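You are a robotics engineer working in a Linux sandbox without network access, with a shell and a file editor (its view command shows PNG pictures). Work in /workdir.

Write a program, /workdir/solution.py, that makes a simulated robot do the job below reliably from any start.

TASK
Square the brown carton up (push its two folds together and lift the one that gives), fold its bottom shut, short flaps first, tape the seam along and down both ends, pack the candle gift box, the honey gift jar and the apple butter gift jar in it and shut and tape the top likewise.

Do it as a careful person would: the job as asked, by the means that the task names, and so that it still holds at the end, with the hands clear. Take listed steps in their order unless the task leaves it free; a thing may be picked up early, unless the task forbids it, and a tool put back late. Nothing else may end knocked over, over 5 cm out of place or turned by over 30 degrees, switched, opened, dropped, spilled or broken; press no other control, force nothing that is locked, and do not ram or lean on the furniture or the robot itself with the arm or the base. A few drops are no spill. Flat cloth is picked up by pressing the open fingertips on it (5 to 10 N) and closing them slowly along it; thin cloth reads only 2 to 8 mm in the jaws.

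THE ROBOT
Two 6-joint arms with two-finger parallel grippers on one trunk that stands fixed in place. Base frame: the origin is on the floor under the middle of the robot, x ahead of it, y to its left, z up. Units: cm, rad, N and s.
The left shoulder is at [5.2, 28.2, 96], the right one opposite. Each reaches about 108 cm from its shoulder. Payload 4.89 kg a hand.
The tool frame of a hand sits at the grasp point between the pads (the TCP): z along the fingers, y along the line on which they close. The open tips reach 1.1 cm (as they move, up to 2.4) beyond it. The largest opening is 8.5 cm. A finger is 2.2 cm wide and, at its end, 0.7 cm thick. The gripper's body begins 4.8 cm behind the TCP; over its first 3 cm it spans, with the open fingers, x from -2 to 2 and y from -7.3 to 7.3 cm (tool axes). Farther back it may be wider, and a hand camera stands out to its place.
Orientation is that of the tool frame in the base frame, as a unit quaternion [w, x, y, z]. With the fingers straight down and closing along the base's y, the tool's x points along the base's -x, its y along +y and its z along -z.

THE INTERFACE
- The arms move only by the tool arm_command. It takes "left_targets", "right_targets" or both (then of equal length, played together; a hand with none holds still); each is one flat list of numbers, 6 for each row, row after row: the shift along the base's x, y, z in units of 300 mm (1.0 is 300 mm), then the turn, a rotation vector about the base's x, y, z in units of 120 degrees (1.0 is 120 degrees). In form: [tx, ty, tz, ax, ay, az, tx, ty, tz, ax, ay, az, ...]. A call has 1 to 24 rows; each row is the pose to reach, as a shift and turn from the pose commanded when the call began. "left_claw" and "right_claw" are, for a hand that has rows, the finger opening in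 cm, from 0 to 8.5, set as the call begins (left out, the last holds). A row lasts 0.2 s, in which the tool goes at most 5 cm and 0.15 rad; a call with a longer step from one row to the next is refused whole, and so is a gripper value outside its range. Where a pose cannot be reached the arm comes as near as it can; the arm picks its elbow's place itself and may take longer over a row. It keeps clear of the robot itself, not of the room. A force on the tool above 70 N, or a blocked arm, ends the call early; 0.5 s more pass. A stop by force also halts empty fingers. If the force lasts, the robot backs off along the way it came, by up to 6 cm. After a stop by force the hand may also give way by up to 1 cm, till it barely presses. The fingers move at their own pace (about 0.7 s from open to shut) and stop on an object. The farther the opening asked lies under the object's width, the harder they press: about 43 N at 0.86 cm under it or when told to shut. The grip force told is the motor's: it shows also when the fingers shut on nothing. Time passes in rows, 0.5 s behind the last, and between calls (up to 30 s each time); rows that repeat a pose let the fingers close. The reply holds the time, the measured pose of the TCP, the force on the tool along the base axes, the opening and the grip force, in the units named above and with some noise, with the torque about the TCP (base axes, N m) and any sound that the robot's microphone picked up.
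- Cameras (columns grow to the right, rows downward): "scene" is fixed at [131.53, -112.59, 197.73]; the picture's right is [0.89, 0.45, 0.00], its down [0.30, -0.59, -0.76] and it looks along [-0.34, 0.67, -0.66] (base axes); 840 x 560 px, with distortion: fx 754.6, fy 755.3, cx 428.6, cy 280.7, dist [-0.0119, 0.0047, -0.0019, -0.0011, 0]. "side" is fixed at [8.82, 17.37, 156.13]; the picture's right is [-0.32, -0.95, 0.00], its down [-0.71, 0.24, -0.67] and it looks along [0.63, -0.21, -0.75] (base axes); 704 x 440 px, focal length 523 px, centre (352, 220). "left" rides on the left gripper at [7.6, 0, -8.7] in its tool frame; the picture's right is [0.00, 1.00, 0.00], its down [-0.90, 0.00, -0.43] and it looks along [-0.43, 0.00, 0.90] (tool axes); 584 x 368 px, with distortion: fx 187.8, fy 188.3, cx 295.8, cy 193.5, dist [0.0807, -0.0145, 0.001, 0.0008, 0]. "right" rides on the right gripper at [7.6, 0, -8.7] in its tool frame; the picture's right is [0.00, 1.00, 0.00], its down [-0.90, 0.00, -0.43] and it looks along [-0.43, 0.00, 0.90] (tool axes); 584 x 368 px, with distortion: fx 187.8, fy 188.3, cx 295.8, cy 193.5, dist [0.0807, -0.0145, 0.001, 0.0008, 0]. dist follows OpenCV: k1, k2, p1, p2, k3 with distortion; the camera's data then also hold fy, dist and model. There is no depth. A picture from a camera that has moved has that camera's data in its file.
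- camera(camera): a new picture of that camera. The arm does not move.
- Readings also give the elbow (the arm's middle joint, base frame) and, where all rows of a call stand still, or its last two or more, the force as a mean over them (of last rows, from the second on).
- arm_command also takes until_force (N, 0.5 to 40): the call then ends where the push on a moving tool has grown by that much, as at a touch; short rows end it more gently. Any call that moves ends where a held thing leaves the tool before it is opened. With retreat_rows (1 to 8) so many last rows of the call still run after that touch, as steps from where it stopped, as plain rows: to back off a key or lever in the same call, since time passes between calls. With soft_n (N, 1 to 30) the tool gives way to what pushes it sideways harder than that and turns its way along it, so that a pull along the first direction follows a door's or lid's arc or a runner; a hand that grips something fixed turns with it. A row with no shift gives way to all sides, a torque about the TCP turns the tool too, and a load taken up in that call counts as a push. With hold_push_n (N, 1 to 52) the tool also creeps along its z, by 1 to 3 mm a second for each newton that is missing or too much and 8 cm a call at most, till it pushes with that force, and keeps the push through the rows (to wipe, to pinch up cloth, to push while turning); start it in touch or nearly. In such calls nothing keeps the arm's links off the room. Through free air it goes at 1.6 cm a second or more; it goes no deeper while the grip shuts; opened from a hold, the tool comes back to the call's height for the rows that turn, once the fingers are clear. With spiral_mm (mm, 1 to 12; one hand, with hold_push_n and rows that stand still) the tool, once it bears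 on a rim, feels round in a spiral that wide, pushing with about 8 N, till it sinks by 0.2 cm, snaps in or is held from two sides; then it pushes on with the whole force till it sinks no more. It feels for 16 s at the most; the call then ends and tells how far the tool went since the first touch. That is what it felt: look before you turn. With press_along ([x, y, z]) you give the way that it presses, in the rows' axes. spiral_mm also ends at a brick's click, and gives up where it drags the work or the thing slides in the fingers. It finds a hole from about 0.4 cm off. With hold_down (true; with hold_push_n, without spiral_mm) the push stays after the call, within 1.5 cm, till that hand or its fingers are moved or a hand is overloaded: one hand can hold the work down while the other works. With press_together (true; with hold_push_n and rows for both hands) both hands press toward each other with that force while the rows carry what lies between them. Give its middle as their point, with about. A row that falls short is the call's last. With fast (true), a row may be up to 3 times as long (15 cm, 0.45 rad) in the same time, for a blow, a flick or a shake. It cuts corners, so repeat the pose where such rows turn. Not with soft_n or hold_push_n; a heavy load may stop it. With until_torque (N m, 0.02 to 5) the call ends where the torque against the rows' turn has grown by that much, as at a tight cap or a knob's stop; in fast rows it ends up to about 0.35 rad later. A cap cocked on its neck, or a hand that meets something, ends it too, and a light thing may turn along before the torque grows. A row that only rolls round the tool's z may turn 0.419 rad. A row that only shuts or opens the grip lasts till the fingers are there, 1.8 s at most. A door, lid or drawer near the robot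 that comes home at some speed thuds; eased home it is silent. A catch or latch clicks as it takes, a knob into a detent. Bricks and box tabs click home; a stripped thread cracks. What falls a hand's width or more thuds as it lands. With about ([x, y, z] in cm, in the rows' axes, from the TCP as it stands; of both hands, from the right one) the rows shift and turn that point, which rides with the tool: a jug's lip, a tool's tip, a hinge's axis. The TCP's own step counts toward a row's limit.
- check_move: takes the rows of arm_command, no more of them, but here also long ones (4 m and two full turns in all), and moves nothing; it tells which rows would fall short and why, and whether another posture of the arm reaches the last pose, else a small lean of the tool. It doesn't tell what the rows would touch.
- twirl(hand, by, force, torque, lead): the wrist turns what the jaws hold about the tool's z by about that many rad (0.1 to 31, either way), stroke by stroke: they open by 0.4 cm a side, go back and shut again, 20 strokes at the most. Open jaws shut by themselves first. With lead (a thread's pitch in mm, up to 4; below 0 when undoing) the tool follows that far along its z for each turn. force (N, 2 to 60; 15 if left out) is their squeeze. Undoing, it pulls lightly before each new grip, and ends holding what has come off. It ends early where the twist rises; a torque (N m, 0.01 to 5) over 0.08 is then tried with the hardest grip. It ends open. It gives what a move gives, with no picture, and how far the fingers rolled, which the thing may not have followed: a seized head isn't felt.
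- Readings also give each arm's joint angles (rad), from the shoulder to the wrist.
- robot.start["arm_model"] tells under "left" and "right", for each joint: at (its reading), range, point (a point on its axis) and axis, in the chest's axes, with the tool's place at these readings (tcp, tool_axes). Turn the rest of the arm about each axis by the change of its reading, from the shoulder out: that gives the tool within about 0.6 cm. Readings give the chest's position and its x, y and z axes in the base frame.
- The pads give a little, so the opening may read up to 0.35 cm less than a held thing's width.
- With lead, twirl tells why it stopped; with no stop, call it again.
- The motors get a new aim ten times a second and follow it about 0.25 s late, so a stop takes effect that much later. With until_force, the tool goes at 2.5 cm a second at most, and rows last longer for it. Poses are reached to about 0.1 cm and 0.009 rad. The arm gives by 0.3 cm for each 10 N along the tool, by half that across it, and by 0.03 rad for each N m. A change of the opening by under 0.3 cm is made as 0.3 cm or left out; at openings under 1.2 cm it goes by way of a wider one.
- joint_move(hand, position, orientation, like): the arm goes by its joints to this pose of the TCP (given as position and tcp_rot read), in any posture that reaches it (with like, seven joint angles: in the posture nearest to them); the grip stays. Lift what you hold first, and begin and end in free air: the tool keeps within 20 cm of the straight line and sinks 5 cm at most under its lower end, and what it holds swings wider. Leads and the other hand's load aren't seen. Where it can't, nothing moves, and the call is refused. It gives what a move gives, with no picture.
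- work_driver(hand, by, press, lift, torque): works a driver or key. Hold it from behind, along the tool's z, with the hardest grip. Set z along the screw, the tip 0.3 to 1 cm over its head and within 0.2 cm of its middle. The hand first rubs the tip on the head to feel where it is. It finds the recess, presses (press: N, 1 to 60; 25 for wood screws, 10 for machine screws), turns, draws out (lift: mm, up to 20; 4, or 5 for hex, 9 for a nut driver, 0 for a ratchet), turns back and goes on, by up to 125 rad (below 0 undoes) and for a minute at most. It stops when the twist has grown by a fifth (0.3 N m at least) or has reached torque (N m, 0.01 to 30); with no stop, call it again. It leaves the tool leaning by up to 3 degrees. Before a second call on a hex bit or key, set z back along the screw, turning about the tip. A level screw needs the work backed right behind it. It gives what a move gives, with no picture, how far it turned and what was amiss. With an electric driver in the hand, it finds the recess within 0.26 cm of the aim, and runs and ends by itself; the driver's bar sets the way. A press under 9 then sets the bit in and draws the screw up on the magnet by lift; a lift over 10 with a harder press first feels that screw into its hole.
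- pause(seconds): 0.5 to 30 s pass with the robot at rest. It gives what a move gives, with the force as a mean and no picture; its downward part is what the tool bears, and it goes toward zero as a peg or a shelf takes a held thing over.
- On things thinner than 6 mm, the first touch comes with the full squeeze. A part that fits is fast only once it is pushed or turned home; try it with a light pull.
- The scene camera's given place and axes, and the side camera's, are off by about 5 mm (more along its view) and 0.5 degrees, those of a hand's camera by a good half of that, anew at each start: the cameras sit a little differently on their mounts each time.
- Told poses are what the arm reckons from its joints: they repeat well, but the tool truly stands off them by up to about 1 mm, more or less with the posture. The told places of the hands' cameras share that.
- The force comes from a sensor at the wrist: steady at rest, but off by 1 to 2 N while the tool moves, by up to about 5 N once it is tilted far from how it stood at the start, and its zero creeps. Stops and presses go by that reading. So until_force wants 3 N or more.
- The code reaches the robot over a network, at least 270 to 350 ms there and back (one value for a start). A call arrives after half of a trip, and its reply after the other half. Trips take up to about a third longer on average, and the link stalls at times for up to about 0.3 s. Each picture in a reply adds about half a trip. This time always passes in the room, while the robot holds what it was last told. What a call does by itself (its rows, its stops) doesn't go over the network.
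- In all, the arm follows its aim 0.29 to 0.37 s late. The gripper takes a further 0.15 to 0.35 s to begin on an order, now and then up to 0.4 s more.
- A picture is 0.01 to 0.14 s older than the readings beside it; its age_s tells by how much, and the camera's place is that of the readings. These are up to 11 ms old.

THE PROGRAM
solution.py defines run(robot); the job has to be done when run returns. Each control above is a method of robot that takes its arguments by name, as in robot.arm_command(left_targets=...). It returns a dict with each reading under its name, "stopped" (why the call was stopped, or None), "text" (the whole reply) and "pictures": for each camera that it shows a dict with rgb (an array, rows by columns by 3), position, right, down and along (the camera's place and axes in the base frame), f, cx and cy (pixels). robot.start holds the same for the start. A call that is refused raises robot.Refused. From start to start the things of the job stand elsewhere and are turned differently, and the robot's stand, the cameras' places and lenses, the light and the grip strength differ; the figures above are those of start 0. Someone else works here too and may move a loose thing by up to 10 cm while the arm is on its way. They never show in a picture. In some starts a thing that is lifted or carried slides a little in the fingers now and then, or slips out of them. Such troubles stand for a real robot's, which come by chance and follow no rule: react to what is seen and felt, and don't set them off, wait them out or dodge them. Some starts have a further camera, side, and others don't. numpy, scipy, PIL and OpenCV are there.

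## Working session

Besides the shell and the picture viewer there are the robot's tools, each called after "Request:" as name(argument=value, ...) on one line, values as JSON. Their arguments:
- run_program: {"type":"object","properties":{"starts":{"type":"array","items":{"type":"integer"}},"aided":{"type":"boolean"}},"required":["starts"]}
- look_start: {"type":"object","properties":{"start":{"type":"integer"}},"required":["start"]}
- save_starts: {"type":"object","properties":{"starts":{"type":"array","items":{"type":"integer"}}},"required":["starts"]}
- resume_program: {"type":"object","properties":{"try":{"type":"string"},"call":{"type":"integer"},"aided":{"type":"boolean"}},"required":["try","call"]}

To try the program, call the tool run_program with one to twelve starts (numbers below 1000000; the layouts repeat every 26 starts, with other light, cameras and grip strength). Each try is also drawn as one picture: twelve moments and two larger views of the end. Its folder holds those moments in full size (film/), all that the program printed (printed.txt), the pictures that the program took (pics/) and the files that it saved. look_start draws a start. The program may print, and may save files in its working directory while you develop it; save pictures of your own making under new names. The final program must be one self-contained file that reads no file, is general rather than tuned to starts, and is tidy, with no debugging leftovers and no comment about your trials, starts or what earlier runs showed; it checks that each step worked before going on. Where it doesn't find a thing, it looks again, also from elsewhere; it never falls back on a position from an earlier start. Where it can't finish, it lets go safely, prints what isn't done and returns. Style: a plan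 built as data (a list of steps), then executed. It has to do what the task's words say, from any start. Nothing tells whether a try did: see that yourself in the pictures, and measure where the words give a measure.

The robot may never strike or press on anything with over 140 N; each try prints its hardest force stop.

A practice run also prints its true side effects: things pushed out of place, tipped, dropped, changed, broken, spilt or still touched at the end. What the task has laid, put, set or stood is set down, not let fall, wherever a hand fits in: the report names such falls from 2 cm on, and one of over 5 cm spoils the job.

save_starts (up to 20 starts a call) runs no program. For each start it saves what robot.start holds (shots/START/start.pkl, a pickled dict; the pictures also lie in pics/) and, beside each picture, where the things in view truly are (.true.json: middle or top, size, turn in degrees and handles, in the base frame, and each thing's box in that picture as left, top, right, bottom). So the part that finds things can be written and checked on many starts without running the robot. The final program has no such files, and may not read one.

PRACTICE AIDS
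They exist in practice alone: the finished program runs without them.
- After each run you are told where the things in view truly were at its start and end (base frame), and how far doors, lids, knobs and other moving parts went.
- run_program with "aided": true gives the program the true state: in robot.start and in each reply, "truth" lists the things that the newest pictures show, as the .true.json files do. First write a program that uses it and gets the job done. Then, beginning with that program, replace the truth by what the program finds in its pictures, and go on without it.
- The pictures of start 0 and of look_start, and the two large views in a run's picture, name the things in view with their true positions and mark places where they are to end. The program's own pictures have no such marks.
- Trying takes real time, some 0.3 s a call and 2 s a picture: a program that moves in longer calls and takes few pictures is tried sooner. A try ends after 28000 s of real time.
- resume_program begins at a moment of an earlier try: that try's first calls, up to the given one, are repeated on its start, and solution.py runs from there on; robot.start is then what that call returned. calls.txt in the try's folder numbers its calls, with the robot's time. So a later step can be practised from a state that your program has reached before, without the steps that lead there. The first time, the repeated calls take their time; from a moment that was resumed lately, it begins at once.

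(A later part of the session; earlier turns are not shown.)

Request:
run_program(starts=[113,114,115,116,117,118,119,120,121,123,125,127])

```text
start 113: the program ran to its end; ended at 1284 s after 498 calls; force stops 0; side effects: none; picture: runs/084_start113/film.png
truly, at the start (base frame, cm): brown carton middle [70.9, -8.2, 74.2], turned -29.0 degrees; candle gift box middle [86.1, 10.3, 75.6], turned -159.0 degrees; brown carton inside top [68.5, -12.6, 81.8], turned -29.0 degrees; honey gift jar middle [64.2, 12.8, 77.0], turned -163.0 degrees; apple butter gift jar middle [54.4, 17.3, 77.0], turned -157.0 degrees; brown carton left bottom flap middle [63.5, -14.4, 74.8], turned to 0.0 degrees (shut 90.0, open 0.0); brown carton front bottom flap middle [66.4, -16.5, 74.2], turned to 0.0 degrees (shut 90.0, open 0.0); brown carton back bottom flap middle [79.5, -23.6, 75.1], turned to 0.0 degrees (shut 90.0, open 0.0); brown carton right bottom flap middle [82.8, -25.0, 74.4], turned to -0.0 degrees (shut 90.0, open 0.0); brown carton left wall middle [67.8, -6.5, 74.8], turned to 2.0 degrees (shut 90.0, open 0.0); brown carton left top flap middle [72.1, 1.4, 74.8], turned to 0.0 degrees (shut 90.0, open 0.0); brown carton back wall middle [84.0, -15.4, 75.1], turned to 178.0 degrees (shut 90.0, open 0.0); brown carton front top flap middle [75.4, 0.0, 74.2], turned to 0.0 degrees (shut 90.0, open 0.0); brown carton right wall middle [87.1, -17.1, 74.4], turned to 2.0 degrees (shut 90.0, open 0.0)
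truly, at the end (base frame, cm): brown carton middle [72.7, -0.7, 79.7], turned -48.0 degrees; brown carton back top flap middle [64.1, -8.4, 85.3], turned to 90.0 degrees (shut 90.0, open 0.0); brown carton right top flap middle [72.0, -11.3, 84.7], turned to 93.0 degrees (shut 90.0, open 0.0); brown carton back wall middle [61.3, -11.0, 79.8], turned to 90.0 degrees (shut 90.0, open 0.0); brown carton right wall middle [74.5, -14.1, 79.7], turned to 90.0 degrees (shut 90.0, open 0.0)
truly, parts that move: brown carton left bottom flap turns from 90 (shut) to 0 (open) degrees: 0 at the start, 0 to 150.5 on the way, 89.7 at the end; brown carton front bottom flap turns from 90 (shut) to 0 (open) degrees: 0 at the start, 0 to 90.3 on the way, 90 at the end; brown carton back bottom flap turns from 90 (shut) to 0 (open) degrees: 0 at the start, 0 to 90.3 on the way, 90 at the end; brown carton right bottom flap turns from 90 (shut) to 0 (open) degrees: -0 at the start, -0.1 to 148.8 on the way, 89.7 at the end; brown carton left wall turns from 90 (shut) to 0 (open) degrees: 2 at the start, 2 to 133.6 on the way, 90 at the end; brown carton left top flap turns from 90 (shut) to 0 (open) degrees: 0 at the start, 0 to 144.8 on the way, 89.7 at the end; brown carton back wall turns from 90 (shut) to 0 (open) degrees: 178 at the start, 46.4 to 178 on the way, 90 at the end; brown carton front top flap turns from 90 (shut) to 0 (open) degrees: 0 at the start, -80.3 to 90.3 on the way, 90 at the end
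clear the way: the honey gift jar is no longer under the hand
tape the top: the tape gun has slipped from the right hand
The carton is packed and taped.

start 114: the program ran to its end; ended at 1193 s after 440 calls; force stops 0; side effects: none; picture: runs/084_start114/film.png
truly, at the start (base frame, cm): candle gift box middle [67.3, 4.6, 75.6], turned -43.0 degrees; brown carton inside top [74.8, -13.1, 81.8], turned -73.0 degrees; honey gift jar middle [75.3, 9.3, 77.0], turned -157.0 degrees; apple butter gift jar middle [52.2, 2.6, 77.0], turned -158.0 degrees; brown carton back bottom flap middle [75.1, -28.7, 75.1], turned to 0.0 degrees (shut 90.0, open 0.0); brown carton right bottom flap middle [76.5, -31.9, 74.4], turned to -0.0 degrees (shut 90.0, open 0.0); brown carton front bottom flap middle [70.6, -14.4, 74.2], turned to 0.0 degrees (shut 90.0, open 0.0); brown carton left bottom flap middle [69.9, -10.9, 74.8], turned to 0.0 degrees (shut 90.0, open 0.0); brown carton back wall middle [84.1, -25.9, 75.1], turned to 178.0 degrees (shut 90.0, open 0.0); brown carton right wall middle [85.1, -29.3, 74.4], turned to 2.0 degrees (shut 90.0, open 0.0)
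truly, at the end (base frame, cm): brown carton middle [70.9, -3.9, 79.7], turned -47.0 degrees; candle gift box middle [69.4, -13.2, 76.3], turned -134.0 degrees; brown carton inside top [65.3, -9.1, 74.8], turned -47.0 degrees; honey gift jar middle [67.7, -6.2, 77.4], turned -155.0 degrees; apple butter gift jar middle [62.5, -11.0, 77.4], turned 85.0 degrees; brown carton back top flap middle [62.6, -11.9, 85.3], turned to 89.5 degrees (shut 90.0, open 0.0); brown carton right top flap middle [70.3, -14.6, 84.8], turned to 91.0 degrees (shut 90.0, open 0.0); brown carton back wall middle [59.8, -14.5, 79.7], turned to 91.2 degrees (shut 90.0, open 0.0); brown carton right wall middle [72.9, -17.4, 79.7], turned to 88.8 degrees (shut 90.0, open 0.0); brown carton front top flap middle [68.1, -6.4, 85.3], turned to 89.6 degrees (shut 90.0, open 0.0); brown carton left top flap middle [60.4, -3.7, 84.9], turned to 89.7 degrees (shut 90.0, open 0.0)
truly, parts that move: brown carton back bottom flap turns from 90 (shut) to 0 (open) degrees: 0 at the start, 0 to 90.3 on the way, 90 at the end; brown carton right bottom flap turns from 90 (shut) to 0 (open) degrees: -0 at the start, -0 to 148 on the way, 89.7 at the end; brown carton front bottom flap turns from 90 (shut) to 0 (open) degrees: 0 at the start, 0 to 90.3 on the way, 90 at the end; brown carton left bottom flap turns from 90 (shut) to 0 (open) degrees: 0 at the start, 0 to 150.7 on the way, 89.7 at the end; brown carton back wall turns from 90 (shut) to 0 (open) degrees: 178 at the start, 45.6 to 178 on the way, 91.2 at the end; brown carton right wall turns from 90 (shut) to 0 (open) degrees: 2 at the start, 2 to 134.4 on the way, 88.8 at the end; brown carton right top flap turns from 90 (shut) to 0 (open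) degrees: -0 at the start, -0 to 150 on the way, 91 at the end; brown carton back top flap turns from 90 (shut) to 0 (open) degrees: 0 at the start, -79 to 90.3 on the way, 89.5 at the end
The carton is packed and taped.

start 115: the program ran to its end; ended at 1144 s after 421 calls; force stops 0; side effects: none; picture: runs/084_start115/film.png
truly, at the start (base frame, cm): brown carton middle [76.7, -12.5, 74.2], turned -37.0 degrees; candle gift box middle [59.9, 10.0, 75.6], turned -35.0 degrees; brown carton inside top [73.7, -16.4, 81.8], turned -37.0 degrees; honey gift jar middle [64.0, 26.8, 77.0], turned 2.0 degrees; apple butter gift jar middle [49.7, -5.1, 77.0], turned 83.0 degrees; brown carton front bottom flap middle [71.1, -19.9, 74.2], turned to 0.0 degrees (shut 90.0, open 0.0); brown carton back bottom flap middle [83.0, -29.0, 75.1], turned to 0.0 degrees (shut 90.0, open 0.0); brown carton left bottom flap middle [68.5, -17.5, 74.8], turned to 0.0 degrees (shut 90.0, open 0.0); brown carton left top flap middle [79.4, -3.2, 74.8], turned to 0.0 degrees (shut 90.0, open 0.0); brown carton left wall middle [73.9, -10.3, 74.8], turned to 2.0 degrees (shut 90.0, open 0.0); brown carton front top flap middle [82.4, -5.0, 74.2], turned to 0.0 degrees (shut 90.0, open 0.0); brown carton back wall middle [88.7, -21.5, 75.1], turned to 178.0 degrees (shut 90.0, open 0.0)
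truly, at the end (base frame, cm): brown carton middle [70.8, -4.1, 79.7], turned -45.0 degrees; candle gift box middle [70.0, -13.3, 76.3], turned 49.0 degrees; brown carton inside top [65.4, -9.6, 74.8], turned -45.0 degrees; honey gift jar middle [67.6, -6.5, 77.4], turned 48.0 degrees; apple butter gift jar middle [62.7, -11.7, 77.4], turned -8.0 degrees; brown carton back top flap middle [62.8, -12.5, 85.3], turned to 90.3 degrees (shut 90.0, open 0.0); brown carton right top flap middle [70.6, -14.9, 84.8], turned to 91.1 degrees (shut 90.0, open 0.0); brown carton back wall middle [60.1, -15.2, 79.7], turned to 90.9 degrees (shut 90.0, open 0.0); brown carton right wall middle [73.4, -17.6, 79.7], turned to 89.1 degrees (shut 90.0, open 0.0); brown carton front top flap middle [68.1, -6.9, 85.3], turned to 90.2 degrees (shut 90.0, open 0.0); brown carton left top flap middle [60.3, -4.4, 84.9], turned to 90.0 degrees (shut 90.0, open 0.0)
truly, parts that move: brown carton front bottom flap turns from 90 (shut) to 0 (open) degrees: 0 at the start, 0 to 90.3 on the way, 90 at the end; brown carton back bottom flap turns from 90 (shut) to 0 (open) degrees: 0 at the start, 0 to 90.3 on the way, 90 at the end; brown carton left bottom flap turns from 90 (shut) to 0 (open) degrees: 0 at the start, 0 to 155.2 on the way, 91.2 at the end; brown carton left top flap turns from 90 (shut) to 0 (open) degrees: 0 at the start, 0 to 146.5 on the way, 90 at the end; brown carton left wall turns from 90 (shut) to 0 (open) degrees: 2 at the start, 2 to 133.6 on the way, 89.1 at the end; brown carton front top flap turns from 90 (shut) to 0 (open) degrees: 0 at the start, -79.9 to 90.3 on the way, 90.2 at the end; brown carton back wall turns from 90 (shut) to 0 (open) degrees: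 178 at the start, 46.4 to 178 on the way, 90.9 at the end; brown carton back top flap turns from 90 (shut) to 0 (open) degrees: 0 at the start, -78.2 to 90.3 on the way, 90.3 at the end
The carton is packed and taped.

start 116: the program ran to its end; ended at 1199 s after 461 calls; force stops 0; side effects: none; picture: runs/084_start116/film.png
truly, at the start (base frame, cm): brown carton middle [80.4, -20.7, 74.2], turned -45.0 degrees; candle gift box middle [57.2, -8.6, 75.6], turned 62.0 degrees; brown carton inside top [76.8, -24.1, 81.8], turned -45.0 degrees; honey gift jar middle [65.4, 2.9, 77.0], turned 42.0 degrees; apple butter gift jar middle [43.9, -3.4, 77.0], turned -16.0 degrees; brown carton left bottom flap middle [71.5, -24.5, 74.8], turned to 0.0 degrees (shut 90.0, open 0.0); brown carton front bottom flap middle [73.7, -27.3, 74.2], turned to 0.0 degrees (shut 90.0, open 0.0); brown carton back bottom flap middle [84.2, -37.9, 75.1], turned to 0.0 degrees (shut 90.0, open 0.0); brown carton right bottom flap middle [86.9, -40.2, 74.4], turned to -0.0 degrees (shut 90.0, open 0.0); brown carton left wall middle [77.9, -18.2, 74.8], turned to 2.0 degrees (shut 90.0, open 0.0)
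truly, at the end (base frame, cm): brown carton middle [70.5, -5.1, 79.7], turned -46.0 degrees; candle gift box middle [69.4, -14.6, 76.3], turned -134.0 degrees; brown carton inside top [65.0, -10.5, 74.8], turned -46.0 degrees; honey gift jar middle [67.2, -7.8, 77.4], turned 108.0 degrees; apple butter gift jar middle [62.6, -12.4, 77.4], turned -110.0 degrees; brown carton back top flap middle [62.3, -13.2, 85.3], turned to 89.8 degrees (shut 90.0, open 0.0); brown carton right top flap middle [70.2, -15.8, 84.8], turned to 91.8 degrees (shut 90.0, open 0.0); brown carton back wall middle [59.6, -15.9, 79.7], turned to 90.4 degrees (shut 90.0, open 0.0); brown carton right wall middle [72.9, -18.5, 79.7], turned to 89.6 degrees (shut 90.0, open 0.0); brown carton front top flap middle [67.8, -7.8, 85.3], turned to 89.9 degrees (shut 90.0, open 0.0); brown carton left top flap middle [59.9, -5.2, 84.9], turned to 89.7 degrees (shut 90.0, open 0.0); brown carton back bottom flap middle [62.3, -13.2, 74.2], turned to 90.0 degrees (shut 90.0, open 0.0)
truly, parts that move: brown carton left bottom flap turns from 90 (shut) to 0 (open) degrees: 0 at the start, 0 to 146.6 on the way, 89.7 at the end; brown carton front bottom flap turns from 90 (shut) to 0 (open) degrees: 0 at the start, 0 to 90.3 on the way, 90 at the end; brown carton back bottom flap turns from 90 (shut) to 0 (open) degrees: 0 at the start, 0 to 90.3 on the way, 90 at the end; brown carton right bottom flap turns from 90 (shut) to 0 (open) degrees: -0 at the start, -0.1 to 154 on the way, 89.7 at the end; brown carton left wall turns from 90 (shut) to 0 (open) degrees: 2 at the start, 2 to 133.6 on the way, 89.6 at the end; brown carton back wall turns from 90 (shut) to 0 (open) degrees: 178 at the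 start, 46.4 to 178 on the way, 90.4 at the end; brown carton right wall turns from 90 (shut) to 0 (open) degrees: 2 at the start, 2 to 133.6 on the way, 89.6 at the end; brown carton right top flap turns from 90 (shut) to 0 (open) degrees: -0 at the start, -0 to 151.1 on the way, 91.8 at the end
clear the way: the candle gift box has slipped from the left hand
The carton is packed and taped.

start 117: the program ran to its end; ended at 1306 s after 473 calls; force stops 0; side effects: none; picture: runs/084_start117/film.png
truly, at the start (base frame, cm): brown carton middle [36.3, -54.7, 74.2], turned -90.0 degrees; candle gift box middle [60.2, -21.0, 75.6], turned -92.0 degrees; brown carton inside top [31.3, -54.7, 81.8], turned -90.0 degrees; honey gift jar middle [47.4, -32.5, 77.0], turned 12.0 degrees; apple butter gift jar middle [38.7, -28.5, 77.0], turned 140.0 degrees; brown carton left top flap middle [45.3, -51.2, 74.8], turned to 0.0 degrees (shut 90.0, open 0.0); brown carton left wall middle [36.3, -51.2, 74.8], turned to 2.0 degrees (shut 90.0, open 0.0); brown carton front top flap middle [45.7, -54.8, 74.2], turned to 0.0 degrees (shut 90.0, open 0.0); brown carton left bottom flap middle [27.3, -51.2, 74.8], turned to 0.0 degrees (shut 90.0, open 0.0); brown carton front bottom flap middle [26.9, -54.7, 74.2], turned to 0.0 degrees (shut 90.0, open 0.0); brown carton back top flap middle [45.6, -69.8, 75.1], turned to 0.0 degrees (shut 90.0, open 0.0); brown carton back wall middle [36.2, -69.7, 75.1], turned to 178.0 degrees (shut 90.0, open 0.0); brown carton right top flap middle [45.2, -73.3, 74.4], turned to -0.0 degrees (shut 90.0, open 0.0); brown carton back bottom flap middle [26.9, -69.7, 75.1], turned to 0.0 degrees (shut 90.0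, open 0.0); brown carton right wall middle [36.2, -73.3, 74.4], turned to 2.0 degrees (shut 90.0, open 0.0)
truly, at the end (base frame, cm): brown carton middle [59.7, -14.4, 79.7], turned -62.0 degrees; candle gift box middle [55.6, -23.0, 76.3], turned -152.0 degrees; brown carton inside top [52.9, -18.0, 74.8], turned -62.0 degrees; honey gift jar middle [55.6, -15.9, 77.4], turned 1.0 degrees; apple butter gift jar middle [49.6, -19.0, 77.4], turned 88.0 degrees; brown carton right top flap middle [56.4, -24.7, 84.9], turned to 89.7 degrees (shut 90.0, open 0.0); brown carton right wall middle [58.2, -28.0, 79.7], turned to 88.8 degrees (shut 90.0, open 0.0); brown carton back top flap middle [49.6, -20.1, 85.3], turned to 89.9 degrees (shut 90.0, open 0.0); brown carton front top flap middle [56.3, -16.2, 85.3], turned to 90.0 degrees (shut 90.0, open 0.0); brown carton back wall middle [46.2, -21.9, 79.7], turned to 91.2 degrees (shut 90.0, open 0.0); brown carton left top flap middle [49.6, -11.6, 84.8], turned to 91.5 degrees (shut 90.0, open 0.0); brown carton back bottom flap middle [49.6, -20.1, 74.2], turned to 90.0 degrees (shut 90.0, open 0.0); brown carton front bottom flap middle [56.3, -16.2, 74.2], turned to 90.0 degrees (shut 90.0, open 0.0); brown carton left wall middle [47.7, -8.3, 79.7], turned to 88.8 degrees (shut 90.0, open 0.0)
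truly, parts that move: brown carton left top flap turns from 90 (shut) to 0 (open) degrees: 0 at the start, 0 to 150.7 on the way, 91.5 at the end; brown carton left wall turns from 90 (shut) to 0 (open) degrees: 2 at the start, 2 to 133.9 on the way, 88.8 at the end; brown carton front top flap turns from 90 (shut) to 0 (open) degrees: 0 at the start, -78.7 to 90.3 on the way, 90 at the end; brown carton left bottom flap turns from 90 (shut) to 0 (open) degrees: 0 at the start, 0 to 154.3 on the way, 90.6 at the end; brown carton front bottom flap turns from 90 (shut) to 0 (open) degrees: 0 at the start, 0 to 90.4 on the way, 90 at the end; brown carton back top flap turns from 90 (shut) to 0 (open) degrees: 0 at the start, -80.5 to 90.3 on the way, 89.9 at the end; brown carton back wall turns from 90 (shut) to 0 (open) degrees: 178 at the start, 46.1 to 178 on the way, 91.2 at the end; brown carton right top flap turns from 90 (shut) to 0 (open) degrees: -0 at the start, -0 to 146.8 on the way, 89.7 at the end
clear the way: the honey gift jar is no longer under the hand
The carton is packed and taped.

start 118: the program ran to its end; ended at 1175 s after 444 calls; force stops 0; side effects: none; picture: runs/084_start118/film.png
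truly, at the start (base frame, cm): brown carton middle [75.4, -15.4, 74.2], turned 32.0 degrees; candle gift box middle [68.3, 13.6, 75.6], turned 100.0 degrees; brown carton inside top [78.1, -19.6, 81.8], turned 32.0 degrees; honey gift jar middle [37.7, 12.0, 77.0], turned 108.0 degrees; apple butter gift jar middle [59.9, -4.2, 77.0], turned -141.0 degrees; brown carton left wall middle [72.4, -17.3, 74.8], turned to 2.0 degrees (shut 90.0, open 0.0); brown carton left top flap middle [67.6, -9.7, 74.8], turned to 0.0 degrees (shut 90.0, open 0.0); brown carton left bottom flap middle [77.3, -24.9, 74.8], turned to 0.0 degrees (shut 90.0, open 0.0); brown carton front top flap middle [70.4, -7.5, 74.2], turned to 0.0 degrees (shut 90.0, open 0.0); brown carton front bottom flap middle [80.4, -23.3, 74.2], turned to 0.0 degrees (shut 90.0, open 0.0); brown carton back top flap middle [83.0, 0.5, 75.1], turned to 0.0 degrees (shut 90.0, open 0.0); brown carton right top flap middle [86.2, 2.1, 74.4], turned to -0.0 degrees (shut 90.0, open 0.0); brown carton back wall middle [88.1, -7.4, 75.1], turned to 178.0 degrees (shut 90.0, open 0.0)
truly, at the end (base frame, cm): brown carton middle [71.6, -2.1, 79.7], turned -46.0 degrees; candle gift box middle [70.2, -11.6, 76.3], turned -135.0 degrees; honey gift jar middle [68.2, -4.6, 77.4], turned 173.0 degrees; apple butter gift jar middle [63.5, -9.2, 77.4], turned 102.0 degrees; brown carton back top flap middle [63.4, -10.2, 85.3], turned to 90.2 degrees (shut 90.0, open 0.0); brown carton right top flap middle [71.2, -12.8, 84.9], turned to 90.6 degrees (shut 90.0, open 0.0); brown carton back wall middle [60.6, -12.8, 79.7], turned to 90.8 degrees (shut 90.0, open 0.0); brown carton right wall middle [73.8,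 -15.5, 79.7], turned to 89.2 degrees (shut 90.0, open 0.0)
truly, parts that move: brown carton left wall turns from 90 (shut) to 0 (open) degrees: 2 at the start, 2 to 134 on the way, 89.2 at the end; brown carton left top flap turns from 90 (shut) to 0 (open) degrees: 0 at the start, 0 to 148.6 on the way, 90.2 at the end; brown carton left bottom flap turns from 90 (shut) to 0 (open) degrees: 0 at the start, 0 to 147.6 on the way, 89.7 at the end; brown carton front top flap turns from 90 (shut) to 0 (open) degrees: 0 at the start, -80.1 to 90.3 on the way, 90.2 at the end; brown carton front bottom flap turns from 90 (shut) to 0 (open) degrees: 0 at the start, 0 to 90.3 on the way, 90 at the end; brown carton back top flap turns from 90 (shut) to 0 (open) degrees: 0 at the start, -79.3 to 90.3 on the way, 90.2 at the end; brown carton right top flap turns from 90 (shut) to 0 (open) degrees: -0 at the start, -0.1 to 149.3 on the way, 90.6 at the end; brown carton back wall turns from 90 (shut) to 0 (open) degrees: 178 at the start, 46 to 178 on the way, 90.8 at the end
The carton is packed and taped.

start 119: the program ran to its end; ended at 1191 s after 442 calls; force stops 0; side effects: none; picture: runs/084_start119/film.png
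truly, at the start (base frame, cm): brown carton middle [76.9, 4.9, 74.2], turned -40.0 degrees; candle gift box middle [61.6, 18.7, 75.6], turned 27.0 degrees; brown carton inside top [73.7, 1.1, 81.8], turned -40.0 degrees; honey gift jar middle [51.9, 1.9, 77.0], turned -176.0 degrees; apple butter gift jar middle [51.0, 13.4, 77.0], turned -29.0 degrees; brown carton left bottom flap middle [68.4, 0.3, 74.8], turned to 0.0 degrees (shut 90.0, open 0.0); brown carton front bottom flap middle [70.9, -2.3, 74.2], turned to 0.0 degrees (shut 90.0, open 0.0); brown carton back bottom flap middle [82.3, -12.0, 75.1], turned to 0.0 degrees (shut 90.0, open 0.0); brown carton left wall middle [74.2, 7.1, 74.8], turned to 2.0 degrees (shut 90.0, open 0.0); brown carton right bottom flap middle [85.3, -13.9, 74.4], turned to -0.0 degrees (shut 90.0, open 0.0); brown carton left top flap middle [80.0, 14.0, 74.8], turned to 0.0 degrees (shut 90.0, open 0.0)
truly, at the end (base frame, cm): brown carton middle [71.2, -1.5, 79.7], turned -48.0 degrees; candle gift box middle [69.4, -10.1, 76.3], turned -138.0 degrees; brown carton inside top [65.5, -6.6, 74.8], turned -48.0 degrees; honey gift jar middle [67.9, -3.2, 77.4], turned -114.0 degrees; apple butter gift jar middle [61.8, -8.6, 77.5], turned -128.0 degrees; brown carton back top flap middle [62.8, -9.4, 85.3], turned to 90.0 degrees (shut 90.0, open 0.0); brown carton right top flap middle [70.5, -12.2, 84.9], turned to 89.8 degrees (shut 90.0, open 0.0); brown carton back wall middle [60.0, -11.9, 79.7], turned to 91.1 degrees (shut 90.0, open 0.0); brown carton right wall middle [73.1, -15.0, 79.7], turned to 88.9 degrees (shut 90.0, open 0.0)
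truly, parts that move: brown carton left bottom flap turns from 90 (shut) to 0 (open) degrees: 0 at the start, 0 to 145.4 on the way, 89.7 at the end; brown carton front bottom flap turns from 90 (shut) to 0 (open) degrees: 0 at the start, 0 to 90.3 on the way, 90 at the end; brown carton back bottom flap turns from 90 (shut) to 0 (open) degrees: 0 at the start, 0 to 90.3 on the way, 90 at the end; brown carton left wall turns from 90 (shut) to 0 (open) degrees: 2 at the start, 2 to 133.3 on the way, 88.9 at the end; brown carton right bottom flap turns from 90 (shut) to 0 (open) degrees: -0 at the start, -0.1 to 154.4 on the way, 89.7 at the end; brown carton left top flap turns from 90 (shut) to 0 (open) degrees: 0 at the start, 0 to 153.4 on the way, 93.2 at the end; brown carton right wall turns from 90 (shut) to 0 (open) degrees: 2 at the start, 2 to 133.3 on the way, 88.9 at the end; brown carton back wall turns from 90 (shut) to 0 (open) degrees: 178 at the start, 46.7 to 178 on the way, 91.1 at the end
The carton is packed and taped.

start 120: the program ran to its end; ended at 1893 s after 744 calls; force stops 0; side effects: none; picture: runs/084_start120/film.png
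truly, at the start (base frame, cm): brown carton middle [73.4, -11.1, 74.2], turned 16.0 degrees; candle gift box middle [65.1, 15.1, 75.6], turned 74.0 degrees; brown carton inside top [74.8, -15.8, 81.8], turned 16.0 degrees; honey gift jar middle [51.4, -3.1, 77.0], turned -9.0 degrees; apple butter gift jar middle [44.4, 3.8, 77.0], turned 86.0 degrees; brown carton left bottom flap middle [72.6, -20.7, 74.8], turned to 0.0 degrees (shut 90.0, open 0.0); brown carton front bottom flap middle [76.0, -20.1, 74.2], turned to 0.0 degrees (shut 90.0, open 0.0); brown carton left wall middle [70.0, -12.1, 74.8], turned to 2.0 degrees (shut 90.0, open 0.0); brown carton left top flap middle [67.5, -3.4, 74.8], turned to 0.0 degrees (shut 90.0, open 0.0); brown carton front top flap middle [70.7, -2.1, 74.2], turned to 0.0 degrees (shut 90.0, open 0.0); brown carton back bottom flap middle [90.4, -15.8, 75.1], turned to 0.0 degrees (shut 90.0, open 0.0); brown carton back top flap middle [85.1, 2.2, 75.1], turned to 0.0 degrees (shut 90.0, open 0.0); brown carton back wall middle [87.8, -6.8, 75.1], turned to 178.0 degrees (shut 90.0, open 0.0); brown carton right bottom flap middle [93.7, -14.4, 74.4], turned to -0.0 degrees (shut 90.0, open 0.0); red tape gun middle [99.6, -27.9, 76.9], turned 60.0 degrees
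truly, at the end (base frame, cm): brown carton middle [71.8, -2.4, 79.7], turned -46.0 degrees; brown carton back top flap middle [63.3, -10.3, 85.3], turned to 89.9 degrees (shut 90.0, open 0.0); brown carton right top flap middle [71.3, -13.0, 84.6], turned to 94.7 degrees (shut 90.0, open 0.0); brown carton back wall middle [60.6, -13.0, 79.7], turned to 89.8 degrees (shut 90.0, open 0.0); brown carton right wall middle [73.9, -15.8, 79.7], turned to 90.2 degrees (shut 90.0, open 0.0)
truly, parts that move: brown carton left bottom flap turns from 90 (shut) to 0 (open) degrees: 0 at the start, 0 to 150.4 on the way, 89.7 at the end; brown carton front bottom flap turns from 90 (shut) to 0 (open) degrees: 0 at the start, 0 to 90.4 on the way, 90 at the end; brown carton left wall turns from 90 (shut) to 0 (open) degrees: 2 at the start, 2 to 133.1 on the way, 90.2 at the end; brown carton left top flap turns from 90 (shut) to 0 (open) degrees: 0 at the start, 0 to 147.4 on the way, 89.7 at the end; brown carton front top flap turns from 90 (shut) to 0 (open) degrees: 0 at the start, -80 to 90.3 on the way, 89.9 at the end; brown carton back bottom flap turns from 90 (shut) to 0 (open) degrees: 0 at the start, 0 to 90.4 on the way, 90 at the end; brown carton back top flap turns from 90 (shut) to 0 (open) degrees: 0 at the start, -78.8 to 90.3 on the way, 89.9 at the end; brown carton back wall turns from 90 (shut) to 0 (open) degrees: 178 at the start, 46.9 to 178 on the way, 89.8 at the end
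tape the bottom: the tape gun has slipped from the right hand
tape the bottom: the tape does not run along the seam and down both ends
tape the bottom: the right hand did not meet what it felt for
pack the apple butter gift jar: the apple butter gift jar has slipped from the left hand
tape the top: the tape gun has slipped from the right hand
The carton is packed and taped.

start 121: the program ran to its end; ended at 1379 s after 544 calls; force stops 0; side effects: none; picture: runs/084_start121/film.png
truly, at the start (base frame, cm): brown carton middle [77.2, -8.2, 74.2], turned -56.0 degrees; candle gift box middle [53.6, 16.3, 75.6], turned -88.0 degrees; brown carton inside top [73.1, -10.9, 81.8], turned -56.0 degrees; honey gift jar middle [43.5, 8.3, 77.0], turned -163.0 degrees; apple butter gift jar middle [64.2, 10.2, 77.0], turned -156.0 degrees; brown carton back bottom flap middle [77.8, -25.8, 75.1], turned to 0.0 degrees (shut 90.0, open 0.0); brown carton right bottom flap middle [80.1, -28.5, 74.4], turned to -0.0 degrees (shut 90.0, open 0.0); brown carton front bottom flap middle [69.4, -13.4, 74.2], turned to 0.0 degrees (shut 90.0, open 0.0); brown carton back wall middle [85.6, -20.6, 75.1], turned to 178.0 degrees (shut 90.0, open 0.0); brown carton right wall middle [87.6, -23.5, 74.4], turned to 2.0 degrees (shut 90.0, open 0.0); brown carton left bottom flap middle [67.8, -10.3, 74.8], turned to 0.0 degrees (shut 90.0, open 0.0); brown carton left top flap middle [82.7, -0.2, 74.8], turned to 0.0 degrees (shut 90.0, open 0.0); brown carton left wall middle [75.2, -5.3, 74.8], turned to 2.0 degrees (shut 90.0, open 0.0); brown carton right top flap middle [95.0, -18.4, 74.4], turned to -0.0 degrees (shut 90.0, open 0.0); brown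 carton back top flap middle [93.4, -15.3, 75.1], turned to 0.0 degrees (shut 90.0, open 0.0); brown carton front top flap middle [85.0, -2.9, 74.2], turned to 0.0 degrees (shut 90.0, open 0.0)
truly, at the end (base frame, cm): brown carton middle [72.4, -1.4, 79.7], turned -50.0 degrees; candle gift box middle [70.6, -11.0, 76.3], turned -139.0 degrees; honey gift jar middle [68.9, -3.7, 77.4], turned -124.0 degrees; brown carton back top flap middle [63.8, -9.1, 85.3], turned to 90.0 degrees (shut 90.0, open 0.0); brown carton right top flap middle [71.4, -12.1, 84.9], turned to 90.8 degrees (shut 90.0, open 0.0); brown carton back wall middle [60.9, -11.5, 79.7], turned to 91.3 degrees (shut 90.0, open 0.0); brown carton right wall middle [73.9, -15.0, 79.7], turned to 88.7 degrees (shut 90.0, open 0.0)
truly, parts that move: brown carton back bottom flap turns from 90 (shut) to 0 (open) degrees: 0 at the start, 0 to 90.3 on the way, 90 at the end; brown carton right bottom flap turns from 90 (shut) to 0 (open) degrees: -0 at the start, -0 to 153.9 on the way, 89.7 at the end; brown carton front bottom flap turns from 90 (shut) to 0 (open) degrees: 0 at the start, 0 to 90.4 on the way, 90 at the end; brown carton back wall turns from 90 (shut) to 0 (open) degrees: 178 at the start, 46.3 to 178 on the way, 91.3 at the end; brown carton right wall turns from 90 (shut) to 0 (open) degrees: 2 at the start, 2 to 133.7 on the way, 88.7 at the end; brown carton left bottom flap turns from 90 (shut) to 0 (open) degrees: 0 at the start, 0 to 146.5 on the way, 89.7 at the end; brown carton left top flap turns from 90 (shut) to 0 (open) degrees: 0 at the start, 0 to 148 on the way, 89.8 at the end; brown carton left wall turns from 90 (shut) to 0 (open) degrees: 2 at the start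, 2 to 133.7 on the way, 88.7 at the end
clear the way: the apple butter gift jar is no longer under the hand
tape the bottom: the tape gun has slipped from the right hand
tape the bottom: the tape gun has slipped from the right hand
tape the top: the tape gun has slipped from the right hand
The carton is packed and taped.

start 123: the program ran to its end; ended at 1167 s after 451 calls; force stops 0; side effects: none; picture: runs/084_start123/film.png
truly, at the start (base frame, cm): brown carton middle [74.1, -10.8, 74.2], turned -8.0 degrees; candle gift box middle [65.9, 26.8, 75.6], turned -51.0 degrees; brown carton inside top [73.5, -15.7, 81.8], turned -8.0 degrees; honey gift jar middle [62.3, 5.5, 77.0], turned 119.0 degrees; apple butter gift jar middle [50.5, 13.0, 77.0], turned -155.0 degrees; brown carton left bottom flap middle [69.5, -19.3, 74.8], turned to 0.0 degrees (shut 90.0, open 0.0); brown carton front bottom flap middle [72.9, -20.1, 74.2], turned to 0.0 degrees (shut 90.0, open 0.0); brown carton left wall middle [70.6, -10.4, 74.8], turned to 2.0 degrees (shut 90.0, open 0.0); brown carton left top flap middle [71.8, -1.4, 74.8], turned to 0.0 degrees (shut 90.0, open 0.0); brown carton back bottom flap middle [87.7, -22.1, 75.1], turned to 0.0 degrees (shut 90.0, open 0.0); brown carton front top flap middle [75.4, -1.5, 74.2], turned to 0.0 degrees (shut 90.0, open 0.0); brown carton back wall middle [89.0, -12.8, 75.1], turned to 178.0 degrees (shut 90.0, open 0.0)
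truly, at the end (base frame, cm): brown carton middle [71.3, -2.4, 79.7], turned -48.0 degrees; candle gift box middle [69.3, -12.3, 76.3], turned 44.0 degrees; brown carton inside top [65.6, -7.5, 74.8], turned -48.0 degrees; honey gift jar middle [67.6, -5.1, 77.4], turned -180.0 degrees; apple butter gift jar middle [62.6, -9.5, 77.4], turned 87.0 degrees; brown carton back top flap middle [63.0, -10.4, 85.3], turned to 89.8 degrees (shut 90.0, open 0.0); brown carton right top flap middle [70.6, -13.2, 84.9], turned to 89.7 degrees (shut 90.0, open 0.0); brown carton back wall middle [60.2, -13.0, 79.7], turned to 91.9 degrees (shut 90.0, open 0.0); brown carton right wall middle [73.2, -16.0, 79.7], turned to 88.1 degrees (shut 90.0, open 0.0)
truly, parts that move: brown carton left bottom flap turns from 90 (shut) to 0 (open) degrees: 0 at the start, 0 to 146.1 on the way, 89.7 at the end; brown carton front bottom flap turns from 90 (shut) to 0 (open) degrees: 0 at the start, 0 to 90.4 on the way, 90 at the end; brown carton left wall turns from 90 (shut) to 0 (open) degrees: 2 at the start, 2 to 133.8 on the way, 88.1 at the end; brown carton left top flap turns from 90 (shut) to 0 (open) degrees: 0 at the start, 0 to 150.9 on the way, 91.6 at the end; brown carton back bottom flap turns from 90 (shut) to 0 (open) degrees: 0 at the start, 0 to 90.4 on the way, 90 at the end; brown carton front top flap turns from 90 (shut) to 0 (open) degrees: 0 at the start, -80.6 to 90.3 on the way, 89.9 at the end; brown carton back wall turns from 90 (shut) to 0 (open) degrees: 178 at the start, 46.2 to 178 on the way, 91.9 at the end; brown carton back top flap turns from 90 (shut) to 0 (open) degrees: 0 at the start, -78 to 90.3 on the way, 89.8 at the end
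The carton is packed and taped.

start 125: the program ran to its end; ended at 1210 s after 438 calls; force stops 0; side effects: none; picture: runs/084_start125/film.png
truly, at the start (base frame, cm): brown carton middle [75.1, -7.6, 74.2], turned -32.0 degrees; candle gift box middle [46.5, 1.1, 75.6], turned -67.0 degrees; brown carton inside top [72.5, -11.8, 81.8], turned -32.0 degrees; honey gift jar middle [63.6, 24.0, 77.0], turned -42.0 degrees; apple butter gift jar middle [52.0, 9.4, 77.0], turned 129.0 degrees; brown carton left bottom flap middle [67.3, -13.3, 74.8], turned to 0.0 degrees (shut 90.0, open 0.0); brown carton front bottom flap middle [70.1, -15.5, 74.2], turned to 0.0 degrees (shut 90.0, open 0.0); brown carton left wall middle [72.2, -5.7, 74.8], turned to 2.0 degrees (shut 90.0, open 0.0); brown carton back bottom flap middle [82.7, -23.5, 75.1], turned to 0.0 degrees (shut 90.0, open 0.0); brown carton right bottom flap middle [85.9, -25.1, 74.4], turned to -0.0 degrees (shut 90.0, open 0.0); brown carton left top flap middle [77.0, 1.9, 74.8], turned to 0.0 degrees (shut 90.0, open 0.0); brown carton back wall middle [87.8, -15.6, 75.1], turned to 178.0 degrees (shut 90.0, open 0.0)
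truly, at the end (base frame, cm): brown carton middle [71.7, -2.5, 79.7], turned -46.0 degrees; candle gift box middle [70.1, -11.6, 76.3], turned 45.0 degrees; brown carton inside top [66.1, -7.8, 74.8], turned -46.0 degrees; honey gift jar middle [68.2, -4.7, 77.4], turned 3.0 degrees; apple butter gift jar middle [63.2, -9.6, 77.4], turned -7.0 degrees; brown carton back top flap middle [63.3, -10.5, 85.3], turned to 90.0 degrees (shut 90.0, open 0.0); brown carton right top flap middle [71.2, -13.1, 84.9], turned to 89.7 degrees (shut 90.0, open 0.0); brown carton back wall middle [60.6, -13.1, 79.7], turned to 90.1 degrees (shut 90.0, open 0.0); brown carton right wall middle [73.9, -15.9, 79.7], turned to 89.9 degrees (shut 90.0, open 0.0)
truly, parts that move: brown carton left bottom flap turns from 90 (shut) to 0 (open) degrees: 0 at the start, 0 to 149.4 on the way, 89.7 at the end; brown carton front bottom flap turns from 90 (shut) to 0 (open) degrees: 0 at the start, 0 to 90.4 on the way, 90 at the end; brown carton left wall turns from 90 (shut) to 0 (open) degrees: 2 at the start, 2 to 133.7 on the way, 89.9 at the end; brown carton back bottom flap turns from 90 (shut) to 0 (open) degrees: 0 at the start, 0 to 90.4 on the way, 90 at the end; brown carton right bottom flap turns from 90 (shut) to 0 (open) degrees: -0 at the start, -0.1 to 150.6 on the way, 89.7 at the end; brown carton left top flap turns from 90 (shut) to 0 (open) degrees: 0 at the start, 0 to 150 on the way, 91.1 at the end; brown carton back wall turns from 90 (shut) to 0 (open) degrees: 178 at the start, 46.3 to 178 on the way, 90.1 at the end; brown carton right wall turns from 90 (shut) to 0 (open) degrees: 2 at the start, 2 to 133.7 on the way, 89.9 at the end
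The carton is packed and taped.

start 127: the program ran to its end; ended at 1178 s after 450 calls; force stops 0; side effects: none; picture: runs/084_start127/film.png
truly, at the start (base frame, cm): brown carton middle [72.6, -6.7, 74.2], turned -49.0 degrees; candle gift box middle [44.9, 8.8, 75.6], turned 90.0 degrees; brown carton inside top [68.9, -10.0, 81.8], turned -49.0 degrees; honey gift jar middle [60.3, 10.5, 77.0], turned 102.0 degrees; apple butter gift jar middle [39.0, 19.6, 77.0], turned -152.0 degrees; brown carton back bottom flap middle [75.5, -24.1, 75.1], turned to 0.0 degrees (shut 90.0, open 0.0); brown carton front bottom flap middle [65.6, -12.9, 74.2], turned to 0.0 degrees (shut 90.0, open 0.0); brown carton back wall middle [82.5, -17.9, 75.1], turned to 178.0 degrees (shut 90.0, open 0.0); brown carton left bottom flap middle [63.6, -10.0, 74.8], turned to 0.0 degrees (shut 90.0, open 0.0); brown carton right wall middle [84.9, -20.6, 74.4], turned to 2.0 degrees (shut 90.0, open 0.0); brown carton left wall middle [70.3, -4.1, 74.8], turned to 2.0 degrees (shut 90.0, open 0.0); brown carton back top flap middle [89.6, -11.7, 75.1], turned to 0.0 degrees (shut 90.0, open 0.0); leaflet middle [93.1, 18.7, 87.3], turned -45.0 degrees; brown carton front top flap middle [79.7, -0.5, 74.2], turned to 0.0 degrees (shut 90.0, open 0.0); brown carton left top flap middle [77.1, 1.9, 74.8], turned to 0.0 degrees (shut 90.0, open 0.0); red tape gun middle [100.3, -33.4, 76.9], turned 53.0 degrees
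truly, at the end (base frame, cm): brown carton middle [70.9, -3.2, 79.7], turned -48.0 degrees; candle gift box middle [69.3, -12.8, 76.3], turned -138.0 degrees; honey gift jar middle [67.5, -5.4, 77.4], turned 164.0 degrees; apple butter gift jar middle [62.2, -10.0, 77.4], turned 90.0 degrees; brown carton back top flap middle [62.4, -11.0, 85.3], turned to 89.8 degrees (shut 90.0, open 0.0); brown carton right top flap middle [70.1, -13.9, 84.9], turned to 89.7 degrees (shut 90.0, open 0.0); brown carton back wall middle [59.6, -13.6, 79.7], turned to 91.0 degrees (shut 90.0, open 0.0); brown carton right wall middle [72.6, -16.7, 79.7], turned to 89.0 degrees (shut 90.0, open 0.0); brown carton front top flap middle [68.0, -5.7, 85.3], turned to 89.8 degrees (shut 90.0, open 0.0)
truly, parts that move: brown carton back bottom flap turns from 90 (shut) to 0 (open) degrees: 0 at the start, 0 to 90.3 on the way, 90 at the end; brown carton front bottom flap turns from 90 (shut) to 0 (open) degrees: 0 at the start, 0 to 90.3 on the way, 90 at the end; brown carton back wall turns from 90 (shut) to 0 (open) degrees: 178 at the start, 46.4 to 178 on the way, 91 at the end; brown carton left bottom flap turns from 90 (shut) to 0 (open) degrees: 0 at the start, 0 to 154.4 on the way, 90.8 at the end; brown carton right wall turns from 90 (shut) to 0 (open) degrees: 2 at the start, 2 to 133.6 on the way, 89 at the end; brown carton left wall turns from 90 (shut) to 0 (open) degrees: 2 at the start, 2 to 133.6 on the way, 89 at the end; brown carton back top flap turns from 90 (shut) to 0 (open) degrees: 0 at the start, -78.4 to 90.3 on the way, 89.8 at the end; brown carton front top flap turns from 90 (shut) to 0 (open) degrees: 0 at the start, -81.1 to 90.3 on the way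, 89.8 at the end
tape the bottom: the tape gun has slipped from the right hand
The carton is packed and taped.
```

```bash
cd /workdir; cmp solution.py tmp/solution_083.py && echo same; python3 tmp/ends2.py 084_start113 084_start114 084_start115 084_start116 084_start117 084_start118 084_start119 084_start120 084_start121 084_start123 084_start125 084_start127
```

```text
same
```

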